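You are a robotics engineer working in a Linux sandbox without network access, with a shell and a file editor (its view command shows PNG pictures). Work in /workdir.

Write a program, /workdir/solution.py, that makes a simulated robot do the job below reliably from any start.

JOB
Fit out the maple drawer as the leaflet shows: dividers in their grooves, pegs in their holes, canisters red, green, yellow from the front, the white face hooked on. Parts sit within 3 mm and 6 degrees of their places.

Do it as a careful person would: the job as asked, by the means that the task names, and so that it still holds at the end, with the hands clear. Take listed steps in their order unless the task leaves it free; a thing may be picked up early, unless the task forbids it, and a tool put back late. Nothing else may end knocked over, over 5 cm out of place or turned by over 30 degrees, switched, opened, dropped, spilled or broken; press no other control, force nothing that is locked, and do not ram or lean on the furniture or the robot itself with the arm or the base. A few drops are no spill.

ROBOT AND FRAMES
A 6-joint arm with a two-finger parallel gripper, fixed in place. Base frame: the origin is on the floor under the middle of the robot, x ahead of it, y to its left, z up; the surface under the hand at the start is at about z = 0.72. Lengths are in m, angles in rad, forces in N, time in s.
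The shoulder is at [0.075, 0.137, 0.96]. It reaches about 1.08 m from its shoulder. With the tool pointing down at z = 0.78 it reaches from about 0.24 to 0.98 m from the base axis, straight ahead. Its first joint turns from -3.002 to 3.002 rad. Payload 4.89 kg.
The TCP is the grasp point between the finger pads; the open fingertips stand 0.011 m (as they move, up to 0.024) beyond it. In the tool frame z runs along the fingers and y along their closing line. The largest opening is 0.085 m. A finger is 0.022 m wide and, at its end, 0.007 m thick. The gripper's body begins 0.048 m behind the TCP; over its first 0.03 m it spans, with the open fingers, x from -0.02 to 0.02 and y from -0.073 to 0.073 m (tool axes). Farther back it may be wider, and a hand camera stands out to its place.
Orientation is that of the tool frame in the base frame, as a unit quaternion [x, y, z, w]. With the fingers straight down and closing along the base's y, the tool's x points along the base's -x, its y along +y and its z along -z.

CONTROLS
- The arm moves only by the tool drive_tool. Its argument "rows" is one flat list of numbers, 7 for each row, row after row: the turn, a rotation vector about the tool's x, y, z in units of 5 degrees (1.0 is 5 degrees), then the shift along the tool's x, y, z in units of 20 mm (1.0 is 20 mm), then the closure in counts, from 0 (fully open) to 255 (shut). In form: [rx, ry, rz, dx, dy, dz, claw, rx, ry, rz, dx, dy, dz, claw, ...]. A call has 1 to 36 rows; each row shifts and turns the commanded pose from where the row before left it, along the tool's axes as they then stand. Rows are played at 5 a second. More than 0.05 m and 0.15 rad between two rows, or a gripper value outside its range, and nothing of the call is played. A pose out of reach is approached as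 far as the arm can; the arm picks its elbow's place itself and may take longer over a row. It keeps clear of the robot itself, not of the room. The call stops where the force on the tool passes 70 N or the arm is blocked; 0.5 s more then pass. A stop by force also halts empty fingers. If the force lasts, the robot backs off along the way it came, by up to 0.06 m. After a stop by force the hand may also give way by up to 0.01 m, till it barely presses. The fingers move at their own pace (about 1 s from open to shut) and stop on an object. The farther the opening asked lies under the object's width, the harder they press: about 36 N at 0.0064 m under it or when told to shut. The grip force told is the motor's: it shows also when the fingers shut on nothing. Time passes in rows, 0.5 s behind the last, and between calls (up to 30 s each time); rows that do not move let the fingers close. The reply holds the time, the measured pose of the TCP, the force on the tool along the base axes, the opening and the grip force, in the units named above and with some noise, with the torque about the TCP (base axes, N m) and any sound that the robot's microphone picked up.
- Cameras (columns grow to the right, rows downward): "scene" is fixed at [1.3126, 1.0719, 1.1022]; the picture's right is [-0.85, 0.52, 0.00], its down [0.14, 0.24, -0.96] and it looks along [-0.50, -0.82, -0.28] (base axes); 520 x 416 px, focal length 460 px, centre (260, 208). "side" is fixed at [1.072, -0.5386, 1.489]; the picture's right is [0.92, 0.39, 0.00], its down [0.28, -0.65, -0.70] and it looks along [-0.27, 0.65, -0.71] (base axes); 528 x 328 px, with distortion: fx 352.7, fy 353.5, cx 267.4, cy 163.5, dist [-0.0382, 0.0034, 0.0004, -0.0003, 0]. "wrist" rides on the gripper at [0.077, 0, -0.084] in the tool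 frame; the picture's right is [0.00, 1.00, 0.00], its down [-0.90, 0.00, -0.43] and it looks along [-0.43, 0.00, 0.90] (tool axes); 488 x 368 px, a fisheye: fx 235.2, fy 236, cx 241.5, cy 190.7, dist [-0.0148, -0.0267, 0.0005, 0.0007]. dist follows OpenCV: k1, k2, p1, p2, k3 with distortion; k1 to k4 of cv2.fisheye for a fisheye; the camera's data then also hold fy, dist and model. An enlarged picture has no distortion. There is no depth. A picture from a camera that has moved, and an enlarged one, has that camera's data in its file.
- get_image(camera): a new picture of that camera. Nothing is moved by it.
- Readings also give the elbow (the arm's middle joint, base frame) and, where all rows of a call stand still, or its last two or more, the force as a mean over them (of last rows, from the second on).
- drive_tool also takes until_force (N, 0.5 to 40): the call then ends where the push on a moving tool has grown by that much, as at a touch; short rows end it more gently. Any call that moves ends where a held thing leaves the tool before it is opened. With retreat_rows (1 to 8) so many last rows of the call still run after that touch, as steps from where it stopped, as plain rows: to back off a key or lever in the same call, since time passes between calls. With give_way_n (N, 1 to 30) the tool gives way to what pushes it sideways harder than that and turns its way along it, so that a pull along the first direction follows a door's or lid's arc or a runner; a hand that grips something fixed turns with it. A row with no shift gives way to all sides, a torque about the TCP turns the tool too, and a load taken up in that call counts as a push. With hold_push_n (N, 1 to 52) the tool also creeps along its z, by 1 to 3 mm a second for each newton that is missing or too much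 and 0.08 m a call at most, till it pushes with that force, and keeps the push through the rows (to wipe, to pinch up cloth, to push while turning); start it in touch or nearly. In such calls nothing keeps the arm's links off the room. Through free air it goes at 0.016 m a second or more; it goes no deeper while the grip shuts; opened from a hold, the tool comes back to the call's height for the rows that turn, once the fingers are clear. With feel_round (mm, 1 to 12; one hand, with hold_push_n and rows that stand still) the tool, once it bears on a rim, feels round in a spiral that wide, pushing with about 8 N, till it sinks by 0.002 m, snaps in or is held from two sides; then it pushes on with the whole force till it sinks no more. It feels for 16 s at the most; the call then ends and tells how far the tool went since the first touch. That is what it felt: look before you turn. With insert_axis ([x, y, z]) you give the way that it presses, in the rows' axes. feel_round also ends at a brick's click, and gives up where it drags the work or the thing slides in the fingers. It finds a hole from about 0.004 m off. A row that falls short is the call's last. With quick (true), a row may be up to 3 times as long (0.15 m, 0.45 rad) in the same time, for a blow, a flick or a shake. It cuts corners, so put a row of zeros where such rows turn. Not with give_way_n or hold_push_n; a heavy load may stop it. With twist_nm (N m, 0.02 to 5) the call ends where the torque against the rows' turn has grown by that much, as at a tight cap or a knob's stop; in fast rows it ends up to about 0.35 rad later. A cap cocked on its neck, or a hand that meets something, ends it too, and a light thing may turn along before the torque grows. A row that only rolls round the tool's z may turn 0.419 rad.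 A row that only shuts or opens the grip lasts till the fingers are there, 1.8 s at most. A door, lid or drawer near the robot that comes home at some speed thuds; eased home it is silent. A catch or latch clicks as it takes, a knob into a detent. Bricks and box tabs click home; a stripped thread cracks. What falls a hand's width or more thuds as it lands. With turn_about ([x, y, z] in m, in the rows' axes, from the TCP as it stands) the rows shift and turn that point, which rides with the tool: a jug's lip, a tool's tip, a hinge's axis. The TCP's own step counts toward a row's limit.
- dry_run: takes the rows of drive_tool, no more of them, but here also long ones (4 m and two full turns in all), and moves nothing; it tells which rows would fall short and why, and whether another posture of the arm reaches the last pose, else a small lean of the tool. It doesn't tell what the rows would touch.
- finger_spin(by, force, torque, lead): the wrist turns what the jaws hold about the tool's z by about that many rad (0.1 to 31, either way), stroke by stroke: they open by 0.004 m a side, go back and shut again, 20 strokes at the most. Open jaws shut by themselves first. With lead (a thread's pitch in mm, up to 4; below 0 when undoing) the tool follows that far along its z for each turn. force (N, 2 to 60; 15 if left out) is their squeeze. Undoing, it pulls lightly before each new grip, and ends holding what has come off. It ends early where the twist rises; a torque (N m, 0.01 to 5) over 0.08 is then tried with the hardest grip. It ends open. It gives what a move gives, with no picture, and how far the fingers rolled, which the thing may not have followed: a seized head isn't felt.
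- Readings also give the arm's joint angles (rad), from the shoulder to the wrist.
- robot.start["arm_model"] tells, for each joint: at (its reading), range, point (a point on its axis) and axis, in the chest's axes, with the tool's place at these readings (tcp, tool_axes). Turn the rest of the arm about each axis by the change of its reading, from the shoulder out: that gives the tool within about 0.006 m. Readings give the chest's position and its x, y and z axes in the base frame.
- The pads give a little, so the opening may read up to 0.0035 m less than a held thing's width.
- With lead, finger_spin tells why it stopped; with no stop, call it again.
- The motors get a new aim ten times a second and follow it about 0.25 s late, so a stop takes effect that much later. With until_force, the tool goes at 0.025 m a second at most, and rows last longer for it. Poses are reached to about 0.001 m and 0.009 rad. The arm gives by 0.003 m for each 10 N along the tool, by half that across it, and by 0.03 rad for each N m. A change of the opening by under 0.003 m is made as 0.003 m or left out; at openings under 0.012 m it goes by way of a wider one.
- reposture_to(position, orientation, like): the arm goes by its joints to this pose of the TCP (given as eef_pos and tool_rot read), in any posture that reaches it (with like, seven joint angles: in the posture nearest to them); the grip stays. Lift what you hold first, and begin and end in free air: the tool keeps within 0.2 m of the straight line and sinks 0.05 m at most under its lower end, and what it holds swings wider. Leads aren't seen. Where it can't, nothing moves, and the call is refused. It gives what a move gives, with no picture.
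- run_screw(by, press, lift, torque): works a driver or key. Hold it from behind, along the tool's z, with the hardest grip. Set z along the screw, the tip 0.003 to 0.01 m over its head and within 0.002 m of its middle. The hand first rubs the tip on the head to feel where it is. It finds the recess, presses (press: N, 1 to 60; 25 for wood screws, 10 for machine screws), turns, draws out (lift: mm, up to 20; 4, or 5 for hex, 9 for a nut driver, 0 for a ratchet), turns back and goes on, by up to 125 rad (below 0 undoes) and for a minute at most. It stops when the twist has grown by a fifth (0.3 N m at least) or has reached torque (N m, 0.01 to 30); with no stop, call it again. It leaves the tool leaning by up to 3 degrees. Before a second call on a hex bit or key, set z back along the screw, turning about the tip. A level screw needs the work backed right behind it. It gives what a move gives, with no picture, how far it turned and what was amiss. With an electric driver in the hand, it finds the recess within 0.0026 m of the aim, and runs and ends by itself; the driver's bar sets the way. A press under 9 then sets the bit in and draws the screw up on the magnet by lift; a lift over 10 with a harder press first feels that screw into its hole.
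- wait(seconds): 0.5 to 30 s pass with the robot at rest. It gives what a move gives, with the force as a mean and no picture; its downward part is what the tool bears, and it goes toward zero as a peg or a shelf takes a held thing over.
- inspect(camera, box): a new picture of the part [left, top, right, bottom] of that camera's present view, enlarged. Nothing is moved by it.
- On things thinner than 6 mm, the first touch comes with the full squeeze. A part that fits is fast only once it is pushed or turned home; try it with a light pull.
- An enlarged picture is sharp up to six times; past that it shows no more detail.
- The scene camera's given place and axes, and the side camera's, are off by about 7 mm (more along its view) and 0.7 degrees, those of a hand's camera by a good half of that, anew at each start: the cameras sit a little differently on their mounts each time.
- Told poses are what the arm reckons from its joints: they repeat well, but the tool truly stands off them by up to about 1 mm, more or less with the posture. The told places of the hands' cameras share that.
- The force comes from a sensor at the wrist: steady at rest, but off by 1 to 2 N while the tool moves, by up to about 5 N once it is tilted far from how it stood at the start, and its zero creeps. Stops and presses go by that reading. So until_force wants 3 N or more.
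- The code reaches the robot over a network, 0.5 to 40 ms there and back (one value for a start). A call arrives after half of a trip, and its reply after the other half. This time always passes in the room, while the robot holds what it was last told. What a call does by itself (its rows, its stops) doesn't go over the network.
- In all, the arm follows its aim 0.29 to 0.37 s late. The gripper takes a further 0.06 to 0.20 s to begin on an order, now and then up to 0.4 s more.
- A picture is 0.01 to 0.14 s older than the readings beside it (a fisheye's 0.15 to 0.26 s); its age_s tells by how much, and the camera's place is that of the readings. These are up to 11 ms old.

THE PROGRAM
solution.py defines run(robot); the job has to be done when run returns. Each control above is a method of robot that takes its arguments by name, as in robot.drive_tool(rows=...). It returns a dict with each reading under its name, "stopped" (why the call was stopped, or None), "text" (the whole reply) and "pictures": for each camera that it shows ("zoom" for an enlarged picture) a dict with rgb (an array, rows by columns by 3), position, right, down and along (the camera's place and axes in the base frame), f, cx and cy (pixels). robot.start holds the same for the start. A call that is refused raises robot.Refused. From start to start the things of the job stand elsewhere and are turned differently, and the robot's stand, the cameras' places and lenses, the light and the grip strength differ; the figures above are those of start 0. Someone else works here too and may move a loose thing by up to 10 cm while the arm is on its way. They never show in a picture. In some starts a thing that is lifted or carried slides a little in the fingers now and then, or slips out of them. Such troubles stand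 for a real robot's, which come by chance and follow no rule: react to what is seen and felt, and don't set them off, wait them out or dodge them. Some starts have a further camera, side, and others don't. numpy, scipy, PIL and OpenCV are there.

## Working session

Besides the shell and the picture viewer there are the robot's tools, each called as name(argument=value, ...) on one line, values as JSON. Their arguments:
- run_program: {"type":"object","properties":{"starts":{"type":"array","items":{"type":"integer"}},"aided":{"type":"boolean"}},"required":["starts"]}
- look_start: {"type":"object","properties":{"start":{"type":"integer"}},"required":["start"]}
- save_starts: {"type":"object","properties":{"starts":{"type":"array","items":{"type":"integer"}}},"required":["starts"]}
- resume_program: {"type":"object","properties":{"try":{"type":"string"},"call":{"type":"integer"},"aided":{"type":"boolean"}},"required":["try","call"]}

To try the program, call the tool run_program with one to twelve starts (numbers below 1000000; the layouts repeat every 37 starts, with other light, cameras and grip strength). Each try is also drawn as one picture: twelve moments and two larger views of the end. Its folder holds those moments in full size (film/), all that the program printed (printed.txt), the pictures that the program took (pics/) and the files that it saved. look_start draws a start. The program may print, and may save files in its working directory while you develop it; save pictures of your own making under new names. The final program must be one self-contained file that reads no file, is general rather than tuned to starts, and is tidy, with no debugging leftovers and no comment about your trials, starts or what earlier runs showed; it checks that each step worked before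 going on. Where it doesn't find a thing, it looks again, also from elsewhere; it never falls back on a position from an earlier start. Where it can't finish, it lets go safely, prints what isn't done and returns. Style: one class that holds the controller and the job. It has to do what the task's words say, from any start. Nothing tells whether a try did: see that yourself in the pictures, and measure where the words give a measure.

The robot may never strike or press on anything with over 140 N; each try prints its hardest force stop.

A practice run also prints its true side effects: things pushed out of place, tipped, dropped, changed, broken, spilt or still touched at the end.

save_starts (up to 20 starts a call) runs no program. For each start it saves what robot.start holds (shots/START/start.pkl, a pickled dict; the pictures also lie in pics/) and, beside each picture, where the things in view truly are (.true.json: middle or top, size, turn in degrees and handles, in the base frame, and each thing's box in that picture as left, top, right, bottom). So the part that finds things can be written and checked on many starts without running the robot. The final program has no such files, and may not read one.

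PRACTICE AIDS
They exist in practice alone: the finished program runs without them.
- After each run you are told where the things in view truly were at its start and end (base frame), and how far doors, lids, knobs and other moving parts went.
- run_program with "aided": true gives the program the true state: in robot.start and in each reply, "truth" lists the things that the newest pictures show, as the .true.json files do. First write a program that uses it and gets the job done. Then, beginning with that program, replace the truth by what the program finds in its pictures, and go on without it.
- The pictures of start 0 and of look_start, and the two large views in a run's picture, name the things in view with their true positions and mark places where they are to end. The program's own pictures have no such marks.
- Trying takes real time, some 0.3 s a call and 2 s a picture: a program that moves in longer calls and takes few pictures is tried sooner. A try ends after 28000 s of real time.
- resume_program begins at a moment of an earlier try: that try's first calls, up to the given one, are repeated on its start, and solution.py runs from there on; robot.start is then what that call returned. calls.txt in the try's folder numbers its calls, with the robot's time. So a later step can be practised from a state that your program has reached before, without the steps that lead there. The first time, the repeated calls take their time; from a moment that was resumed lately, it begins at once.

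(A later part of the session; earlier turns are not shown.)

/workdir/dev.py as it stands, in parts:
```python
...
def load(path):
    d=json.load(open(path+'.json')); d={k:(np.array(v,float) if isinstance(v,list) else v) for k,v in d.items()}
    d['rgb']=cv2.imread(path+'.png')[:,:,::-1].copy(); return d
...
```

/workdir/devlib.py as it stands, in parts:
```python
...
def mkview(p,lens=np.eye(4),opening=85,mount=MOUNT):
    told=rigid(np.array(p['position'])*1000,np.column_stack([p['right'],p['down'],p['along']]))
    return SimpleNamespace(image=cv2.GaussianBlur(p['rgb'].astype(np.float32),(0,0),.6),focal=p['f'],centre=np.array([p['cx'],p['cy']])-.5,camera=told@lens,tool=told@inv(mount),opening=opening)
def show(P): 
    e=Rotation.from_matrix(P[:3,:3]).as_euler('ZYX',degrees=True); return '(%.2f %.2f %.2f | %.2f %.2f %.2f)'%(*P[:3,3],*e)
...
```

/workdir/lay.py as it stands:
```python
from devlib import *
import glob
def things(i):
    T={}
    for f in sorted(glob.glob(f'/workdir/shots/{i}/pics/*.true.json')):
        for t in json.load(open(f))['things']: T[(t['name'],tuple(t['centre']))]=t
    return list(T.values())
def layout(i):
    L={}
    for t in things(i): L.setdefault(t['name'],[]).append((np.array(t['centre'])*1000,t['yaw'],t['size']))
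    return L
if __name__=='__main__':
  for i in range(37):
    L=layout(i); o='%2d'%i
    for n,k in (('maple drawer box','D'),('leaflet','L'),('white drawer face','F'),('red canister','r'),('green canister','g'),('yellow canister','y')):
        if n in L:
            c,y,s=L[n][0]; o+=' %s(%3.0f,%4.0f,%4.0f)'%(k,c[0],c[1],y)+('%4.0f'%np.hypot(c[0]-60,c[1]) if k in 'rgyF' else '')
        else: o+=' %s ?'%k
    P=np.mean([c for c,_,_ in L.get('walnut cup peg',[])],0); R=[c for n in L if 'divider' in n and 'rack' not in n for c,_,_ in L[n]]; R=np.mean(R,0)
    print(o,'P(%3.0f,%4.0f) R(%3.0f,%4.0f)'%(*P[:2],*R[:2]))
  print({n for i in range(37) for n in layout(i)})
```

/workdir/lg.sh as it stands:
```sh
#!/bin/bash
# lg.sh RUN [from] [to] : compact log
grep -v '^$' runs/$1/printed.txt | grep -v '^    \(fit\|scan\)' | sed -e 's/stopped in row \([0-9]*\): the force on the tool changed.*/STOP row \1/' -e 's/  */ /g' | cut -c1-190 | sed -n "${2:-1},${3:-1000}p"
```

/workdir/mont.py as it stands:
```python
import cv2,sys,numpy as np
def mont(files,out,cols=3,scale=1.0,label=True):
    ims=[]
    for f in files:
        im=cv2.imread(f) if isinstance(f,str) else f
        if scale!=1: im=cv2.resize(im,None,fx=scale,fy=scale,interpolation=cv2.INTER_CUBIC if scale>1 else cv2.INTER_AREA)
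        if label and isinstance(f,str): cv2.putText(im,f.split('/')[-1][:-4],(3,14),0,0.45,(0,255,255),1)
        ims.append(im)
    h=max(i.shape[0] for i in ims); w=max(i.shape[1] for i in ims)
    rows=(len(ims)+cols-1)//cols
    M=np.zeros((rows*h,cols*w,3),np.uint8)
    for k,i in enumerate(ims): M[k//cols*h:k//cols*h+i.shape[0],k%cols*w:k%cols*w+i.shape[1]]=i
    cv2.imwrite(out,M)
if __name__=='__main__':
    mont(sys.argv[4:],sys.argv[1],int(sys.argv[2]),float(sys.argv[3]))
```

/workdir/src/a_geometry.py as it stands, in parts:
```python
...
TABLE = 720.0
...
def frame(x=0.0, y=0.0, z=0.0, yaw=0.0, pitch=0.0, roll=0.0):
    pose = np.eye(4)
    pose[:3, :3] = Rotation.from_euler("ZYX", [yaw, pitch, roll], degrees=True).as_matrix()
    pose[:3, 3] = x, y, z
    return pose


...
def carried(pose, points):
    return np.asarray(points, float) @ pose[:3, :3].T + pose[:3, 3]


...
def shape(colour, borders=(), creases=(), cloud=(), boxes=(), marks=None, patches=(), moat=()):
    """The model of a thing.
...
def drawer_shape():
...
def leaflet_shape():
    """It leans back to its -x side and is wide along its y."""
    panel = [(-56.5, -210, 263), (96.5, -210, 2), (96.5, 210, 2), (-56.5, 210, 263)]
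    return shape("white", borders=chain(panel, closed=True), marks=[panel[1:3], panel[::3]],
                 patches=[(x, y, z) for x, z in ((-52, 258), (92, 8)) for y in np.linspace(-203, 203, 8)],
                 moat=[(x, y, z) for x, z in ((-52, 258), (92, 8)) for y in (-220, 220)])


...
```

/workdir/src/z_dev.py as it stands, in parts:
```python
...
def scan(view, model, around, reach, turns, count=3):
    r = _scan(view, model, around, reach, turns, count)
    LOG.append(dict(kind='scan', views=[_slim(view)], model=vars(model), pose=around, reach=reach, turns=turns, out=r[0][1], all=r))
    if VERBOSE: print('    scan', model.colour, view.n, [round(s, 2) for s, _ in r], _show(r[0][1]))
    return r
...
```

View /workdir/start0/pics/000_scene.png

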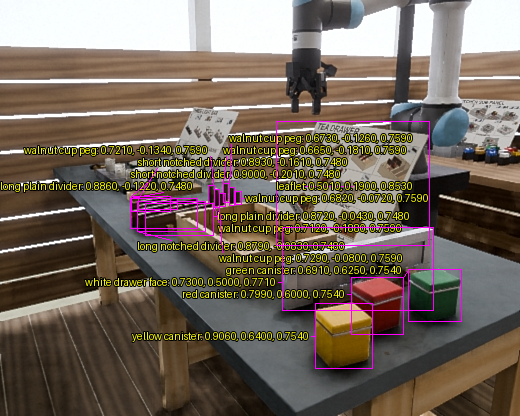

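View /workdir/start0/pics/000_side.png

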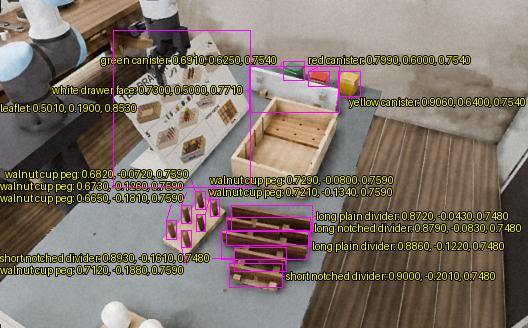

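```bash
cd /workdir && ls runs/017_start18 runs/017_start18/film; cat reach.py; ./lg.sh 017_start18
```

```text
runs/017_start18:
calls.txt
film
film.png
log.pkl
pics
printed.txt
solution.py
states.pkl

runs/017_start18/film:
00_326s.png
01_344s.png
02_344s.png
03_363s.png
04_363s.png
05_383s.png
06_383s.png
07_403s.png
08_403s.png
09_424s.png
10_424s.png
11_435s.png
import json,numpy as np
from scipy.spatial.transform import Rotation as Rot
BASE=np.array([0.06,0,0.96]); L1,L2=0.425,0.392
def arm(R,p,flip=1):
    z=R[:,2]; W=p-0.242*z-BASE
    r=np.hypot(*W[:2]); q1=np.arctan2(W[1],W[0])-np.arcsin(0.133/r)
    e=np.array([np.cos(q1),np.sin(q1),0]); n=np.array([-e[1],e[0],0]); up=np.array([0,0,1.])
    a=np.cross(z,n); a=flip*a/np.linalg.norm(a)
    W1=W-0.1*a; s,h=W1@e,W1[2]; d=np.hypot(s,h)
    if d>L1+L2-0.001: return None
    el=np.arctan2(h,s)+np.arccos((L1**2+d*d-L2**2)/(2*L1*d))
    E=L1*(np.cos(el)*e+np.sin(el)*up); W1p=s*e+h*up
    return [(BASE+0.138*n,BASE+E+0.138*n,0.05),(BASE+E+0.15*n,BASE+E+0.0*n,0.058),(BASE+E+0.007*n,BASE+W1p+0.007*n,0.04),(BASE+W1p,BASE+W1p+0.133*n,0.045),(BASE+W1p+0.133*n,BASE+W,0.045),(BASE+W,BASE+W+0.14*z,0.045)],np.pi-np.arccos((L1**2+L2**2-d*d)/(2*L1*L2))
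def leafpts(c,yaw):
    u=np.array([np.cos(yaw),np.sin(yaw),0]); f=np.array([u[1],-u[0],0])
    S,T=np.meshgrid(np.linspace(-.21,.21,43),np.linspace(0,1,14))
    return (np.array([c[0],c[1],0])+S.reshape(-1,1)*u+(-0.05+0.146*T.reshape(-1,1))*f+np.array([0,0,1])*(0.985-0.265*T.reshape(-1,1)))
def clear(links,P):
    m=9
    for a,b,r in links:
        t=np.clip((P-a)@(b-a)/((b-a)@(b-a)),0,1); m=min(m,np.linalg.norm(P-a-t[:,None]*(b-a),axis=1).min()-r)
    return m
def tool(az,tilt):
    R0=np.array([[-1,0,0],[0,1,0],[0,0,-1.]])
    return Rot.from_euler('z',az).as_matrix()@Rot.from_euler('y',-tilt).as_matrix()@R0
if __name__=='__main__':
  for s in range(37):
    T={}
    for c in ['side','scene','wrist']:
        for t in json.load(open(f'shots/{s}/pics/000_{c}.true.json'))['things']: T[t['name']]=t
    if 'leaflet' not in T: continue
    P=leafpts(T['leaflet']['centre'],np.radians(T['leaflet']['yaw'])); Y=np.array(T['yellow canister']['centre'])
    az0=np.arctan2(Y[1],Y[0]-.06); out=[]
    for back,z in [(0,0.77),(0.02,0.78),(0.035,0.785)]:
        best=(-1,0,0)
        for daz in range(-20,40,10):
          for tilt in range(0,75,5):
            az=az0+np.radians(daz); p=np.array([Y[0]-back*np.cos(az),Y[1]-back*np.sin(az),z])
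            k=arm(tool(az,np.radians(tilt)),p)
            if k: best=max(best,(round(clear(k[0],P),3),tilt,daz))
        out.append(best)
    print(s,'r %.3f'%np.hypot(Y[0]-.06,Y[1]),[(float(a),b,c) for a,b,c in out])
STATE 270
> fit_part white face t405
> take white face t405
 #271 t406.9 8r [730.9 318.7 868.5] F [0.23, 0.5, -0.37] T [0.05, -0.03, -0.02] w40.0 
 #273 t408.1 2r [731.5 319.9 853.9] F [0.2, -0.5, 0.1] T [0.07, 0.03, -0.01] w40.0 
 #274 t410.2 7r until_force=5 [731.4 319.8 822.8] F [0.2, -0.6, -0.5] T [0.09, 0.03, 0.0] w40.0 
 #275 t411.6 1r [731.4 319.9 822.8] F [0.3, -0.47, -0.12] T [0.12, 0.04, -0.03] w17.9 
 #276 t413.0 4r [731.5 319.7 857.8] F [0.27, -0.16, -4.22] T [-0.01, 0.07, -0.05] w17.9 
 grasp (0.35 0.00 96.42|0.00 0.00 0.00)
> put_in white face t413
> level white face t413
 #277 t416.9 16r [749.2 78.2 918.7] F [0.06, -0.22, -4.4] T [-0.02, 0.0, -0.05] w17.9 
 #279 t417.8 1r [749.7 79.3 912.3] F [0.5, -0.2, -4.0] T [0.04, 0.07, -0.02] w17.9 
 #280 t421.2 14r hold_push_n=13 [749.9 79. 894.5] F [0.17, -0.97, 5.95] T [0.01, 0.07, -0.02] w17.9 
 #281 t422.4 3r [749.5 79.7 908.1] F [0.05, 0.01, -3.92] T [0.01, 0.02, -0.03] w17.9 
 grasp (0.35 0.00 96.97|0.00 0.16 0.00) drawer (715.67 80.75 720.04|-0.55 0.01 0.01) True held (749.36 80.19 811.13|-90.40 0.08 -0.08)
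 #282 t424.5 7r [845.3 78.9 849.6] F [0.23, 0.03, -4.34] T [0.02, -0.01, -0.02] w17.9 
> sight white face t424
 grasp (1.06 1.11 96.96|0.00 0.16 0.00) drawer (714.22 79.41 720.04|-0.20 0.01 0.01) 1.3199019448326883 held (844.44 78.84 752.93|-90.42 0.02 -0.16)
 TRUTH white drawer face [0.849, 0.079, 0.798] 90.0 0 [0.753, 0.844]
 #285 t425.9 3r [844.7 77.8 850.4] F [-0.37, 0.09, -3.47] T [0.0, -0.04, -0.02] w17.9 
 #286 t427.7 6r [836.6 77.7 847.1] F [0.96, -0.52, -4.14] T [0.07, 0.06, 0.07] w17.9 
 #287 t429.3 5r [836.7 77.6 835.2] F [0.33, -1.01, -4.44] T [0.19, -0.02, 0.02] w17.9 
 #288 t430.9 5r until_force=14 [837. 77.6 825.6] F [0.13, 0.19, 0.18] T [0.05, 0.08, 0.01] w17.9 
> let_go white face t431
 #289 t432.8 1r [837. 77.6 825.7] F [0.31, -0.4, -0.83] T [0.07, 0.07, -0.02] w27.6 
 #290 t434.2 4r [836.6 77.8 864.7] F [-0.02, -0.45, -0.21] T [0.07, 0.02, -0.03] w27.6 
> is_seated white face t434
 #291 t435.4 3r [836.9 77.8 984.1] F [0.3, 0.0, -0.4] T [0.01, 0.04, -0.03] w27.6 
END t435 real 68 done xxxxxxxxxxxxxxx
```

```bash
cd /workdir && python3 -c "
import pickle,numpy as np
s=pickle.load(open('shots/0/start.pkl','rb'))
for k,v in s['arm_model'].items(): print(k,np.round(v,3).tolist() if not isinstance(v,str) else v)
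print([k for k in s])
"; cat tab2.py | head -50; ls view
```

```text
at [-0.111, 0.023, 0.0, 1.846, 1.869, 1.57, -0.11]
range [[-2.967, 2.967], [-1.658, 1.955], [0.0, 0.0], [0.035, 2.862], [-1.152, 4.765], [-2.967, 2.967], [-3.054, 3.054]]
point [[0.06, 0.0, 0.0], [0.075, 0.137, 0.0], [0.075, 0.137, 0.0], [0.07, 0.006, 0.425], [0.443, -0.036, 0.31], [0.457, 0.09, 0.31], [0.556, 0.079, 0.21]]
axis [[0.0, 0.0, 1.0], [0.111, 0.994, 0.0], [0.0, 0.0, 0.0], [0.111, 0.994, 0.0], [-0.111, -0.994, 0.0], [-0.994, 0.111, -0.001], [0.001, 0.0, -1.0]]
import json,pickle,glob,numpy as np
sizes=set()
for s in range(37):
    T={}
    for c in ['side','scene','wrist']:
        th=json.load(open(f'shots/{s}/pics/000_{c}.true.json'))['things']
        for t in th: T[(t['name'],tuple(t['centre']))]=t; sizes.add((t['name'],tuple(t['size']),tuple(t['foot_top_z']),t['tilt']))
    D=sorted([t for k,t in T.items() if 'divider' in k[0]],key=lambda t:-t['centre'][1])
    r=lambda t:np.hypot(t['centre'][0]-0.06,t['centre'][1])
    g=lambda n:[t for k,t in T.items() if n in k[0]]
    print(s,''.join({'long n':'N','long p':'P','short ':'s'}[t['name'][:6]] for t in D),'rmax div %.3f'%max(map(r,D)),'Y %.3f R %.3f G %.3f face %.3f'%tuple(r(g(n)[0]) for n in ['yellow','red','green','face']))
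for x in sorted(sizes): print(x)
a.png
b.png
c.png
s0_scene.png
s0_side.png
s0_wrist.png
sides.png
wrists.pngTraceback (most recent call last):
  File "<string>", line 4, in <module>
    for k,v in s['arm_model'].items(): print(k,np.round(v,3).tolist() if not isinstance(v,str) else v)
                                               ~~~~~~~~^^^^^
    return _wrapfunc(a, 'round', decimals=decimals, out=out)
    return _wrapit(obj, method, *args, **kwds)
    result = getattr(arr, method)(*args, **kwds)
numpy._core._exceptions._UFuncOutputCastingError: Cannot cast ufunc 'multiply' output from dtype('float64') to dtype('bool') with casting rule 'same_kind'
```

```bash
cd /workdir && cat > dr_all.py <<'EOF'
"""drawer and leaflet poses for each layout from the fixed cameras (rough)"""
from devlib import *
import lay
D=drawer_shape(); Lf=leaflet_shape(); out={}
for i in range(37):
    s=pickle.load(open(f'shots/{i}/start.pkl','rb')); L=lay.layout(i)
    F=L['white drawer face'][0][0]; best=[]
    for cam in ('side','scene'):
        if cam not in s['pictures']: continue
        v=mkview(s['pictures'][cam]); v.tool=frame(z=5000)
        r=scan(v,D,frame(F[0]+30,F[1]-290,TABLE),110,15,count=1)[0]
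        best.append((r[0],cam,r[1]))
    sc,cam,P=max(best,key=lambda b:b[0])
    l=L.get('leaflet',[(np.zeros(3),0,0)])[0]
    print(i,cam,'%.2f'%sc,show(P),'leaf',(l[0][:2]-P[:2,3]).round() if l[1] else None,'face r %.0f'%np.hypot(*(carried(P,(121,0,0))[:2]-(60,0))), [ (n,np.mean([c for c,_,_ in L[n]],0)[:2].round()) for n in L if 'bulb' in n])
    out[i]=P
pickle.dump(out,open('drawers.pkl','wb'))
EOF
python3 dr_all.py
```

```text
0 side 0.50 (816.25 236.25 720.00 | 0.37 0.00 0.00) leaf [-315.  -46.] face r 909 []
1 side 0.38 (776.25 230.50 720.00 | -1.07 0.00 0.00) leaf [-318.  -80.] face r 868 []
2 scene 0.45 (879.75 49.25 720.00 | -0.37 0.00 0.00) leaf [-314.  -14.] face r 942 []
3 scene 0.54 (860.50 77.50 720.00 | 0.37 0.00 0.00) leaf [-338.   90.] face r 925 []
4 side 0.76 (758.75 190.75 720.00 | 0.37 0.00 0.00) leaf [-328.   49.] face r 842 []
5 side 0.73 (766.75 65.50 720.00 | 0.70 0.00 0.00) leaf None face r 830 [('white tube bulb', array([ 645., -560.]))]
6 side 0.63 (803.75 82.75 720.00 | 0.00 0.00 0.00) leaf [-328.  -38.] face r 869 []
7 side 0.52 (708.25 115.75 720.00 | 0.70 0.00 0.00) leaf None face r 778 [('white tube bulb', array([ 595., -510.]))]
8 side 0.56 (768.25 228.50 720.00 | 0.00 0.00 0.00) leaf [-304.  -46.] face r 860 []
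9 side 0.67 (805.75 234.75 720.00 | 0.33 0.00 0.00) leaf [-311.  -54.] face r 898 []
10 side 0.75 (867.25 73.50 720.00 | 0.37 0.00 0.00) leaf [-303.  -94.] face r 931 []
11 side 0.57 (885.50 68.50 720.00 | 0.37 0.00 0.00) leaf [-366.   52.] face r 949 []
12 scene 0.41 (762.50 86.00 720.00 | 0.37 0.00 0.00) leaf None face r 828 []
13 side 0.59 (809.25 243.25 720.00 | 0.00 0.00 0.00) leaf [-300.  -39.] face r 904 []
14 side 0.39 (815.75 132.75 720.00 | -1.03 0.00 0.00) leaf [-314.  -22.] face r 886 []
15 scene 0.67 (769.00 182.50 720.00 | 0.00 0.00 0.00) leaf None face r 850 []
16 side 0.59 (807.75 179.25 720.00 | 0.00 0.00 0.00) leaf [-302.    2.] face r 887 []
17 side 0.62 (714.00 234.50 720.00 | 0.37 0.00 0.00) leaf None face r 810 []
18 side 0.68 (722.00 75.00 720.00 | 0.70 0.00 0.00) leaf [-348.  -38.] face r 787 []
19 side 0.64 (875.75 73.75 720.00 | 0.33 0.00 0.00) leaf [-331.  -42.] face r 940 []
20 side 0.66 (816.25 187.25 720.00 | 0.00 0.00 0.00) leaf None face r 897 [('white tube bulb', array([ 695., -460.]))]
21 side 0.71 (768.00 133.25 720.00 | 0.37 0.00 0.00) leaf [-310.  -31.] face r 840 []
22 side 0.49 (815.50 166.25 720.00 | -0.04 0.00 0.00) leaf None face r 892 [('white tube bulb', array([ 695., -460.]))]
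23 side 0.42 (841.00 82.00 720.00 | -0.37 0.00 0.00) leaf [-339.  -64.] face r 906 []
24 side 0.65 (810.75 79.50 720.00 | 0.00 0.00 0.00) leaf [-338.  -14.] face r 875 []
25 side 0.52 (776.25 113.75 720.00 | -0.37 0.00 0.00) leaf [-351.   99.] face r 845 []
26 scene 0.51 (705.00 108.50 720.00 | 1.07 0.00 0.00) leaf [-288.  -32.] face r 774 []
27 side 0.58 (753.50 293.75 720.00 | -0.04 0.00 0.00) leaf None face r 866 []
28 side 0.73 (760.75 179.00 720.00 | -0.37 0.00 0.00) leaf None face r 841 [('white tube bulb', array([ 645., -460.]))]
29 side 0.44 (816.75 180.75 720.00 | 0.33 0.00 0.00) leaf [-341.  -61.] face r 896 []
30 side 0.57 (772.75 217.50 720.00 | 0.00 0.00 0.00) leaf None face r 862 []
31 side 0.52 (728.25 262.75 720.00 | -0.37 0.00 0.00) leaf [-363.   29.] face r 832 []
32 side 0.76 (754.75 236.50 720.00 | 0.00 0.00 0.00) leaf [-290.  -92.] face r 849 []
33 side 0.56 (716.75 173.50 720.00 | 0.74 0.00 0.00) leaf [-325.   56.] face r 797 []
34 side 0.46 (870.75 129.50 720.00 | 1.07 0.00 0.00) leaf [-326.   24.] face r 941 []
35 side 0.63 (713.00 78.75 720.00 | 0.00 0.00 0.00) leaf [-292.  -46.] face r 778 []
36 side 0.58 (828.75 239.25 720.00 | 0.37 0.00 0.00) leaf [-358.  -21.] face r 922 []
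```

```bash
cd /workdir && python3 -c "
import cv2
from mont import mont
ims=[cv2.imread(f'shots/{i}/pics/000_{c}.png') for i,c in ((5,'side'),(20,'side'),(0,'scene'),(9,'scene'),(34,'scene'),(3,'scene'),(16,'scene'),(36,'scene'),(11,'side'))]
ims=[cv2.resize(i,(600,int(600*i.shape[0]/i.shape[1]))) for i in ims]
ims=[cv2.copyMakeBorder(i,0,max(0,480-i.shape[0]),0,0,0)[:480] for i in ims]
mont(ims,'view/a.png',3)"
```

```text
(no output)
```

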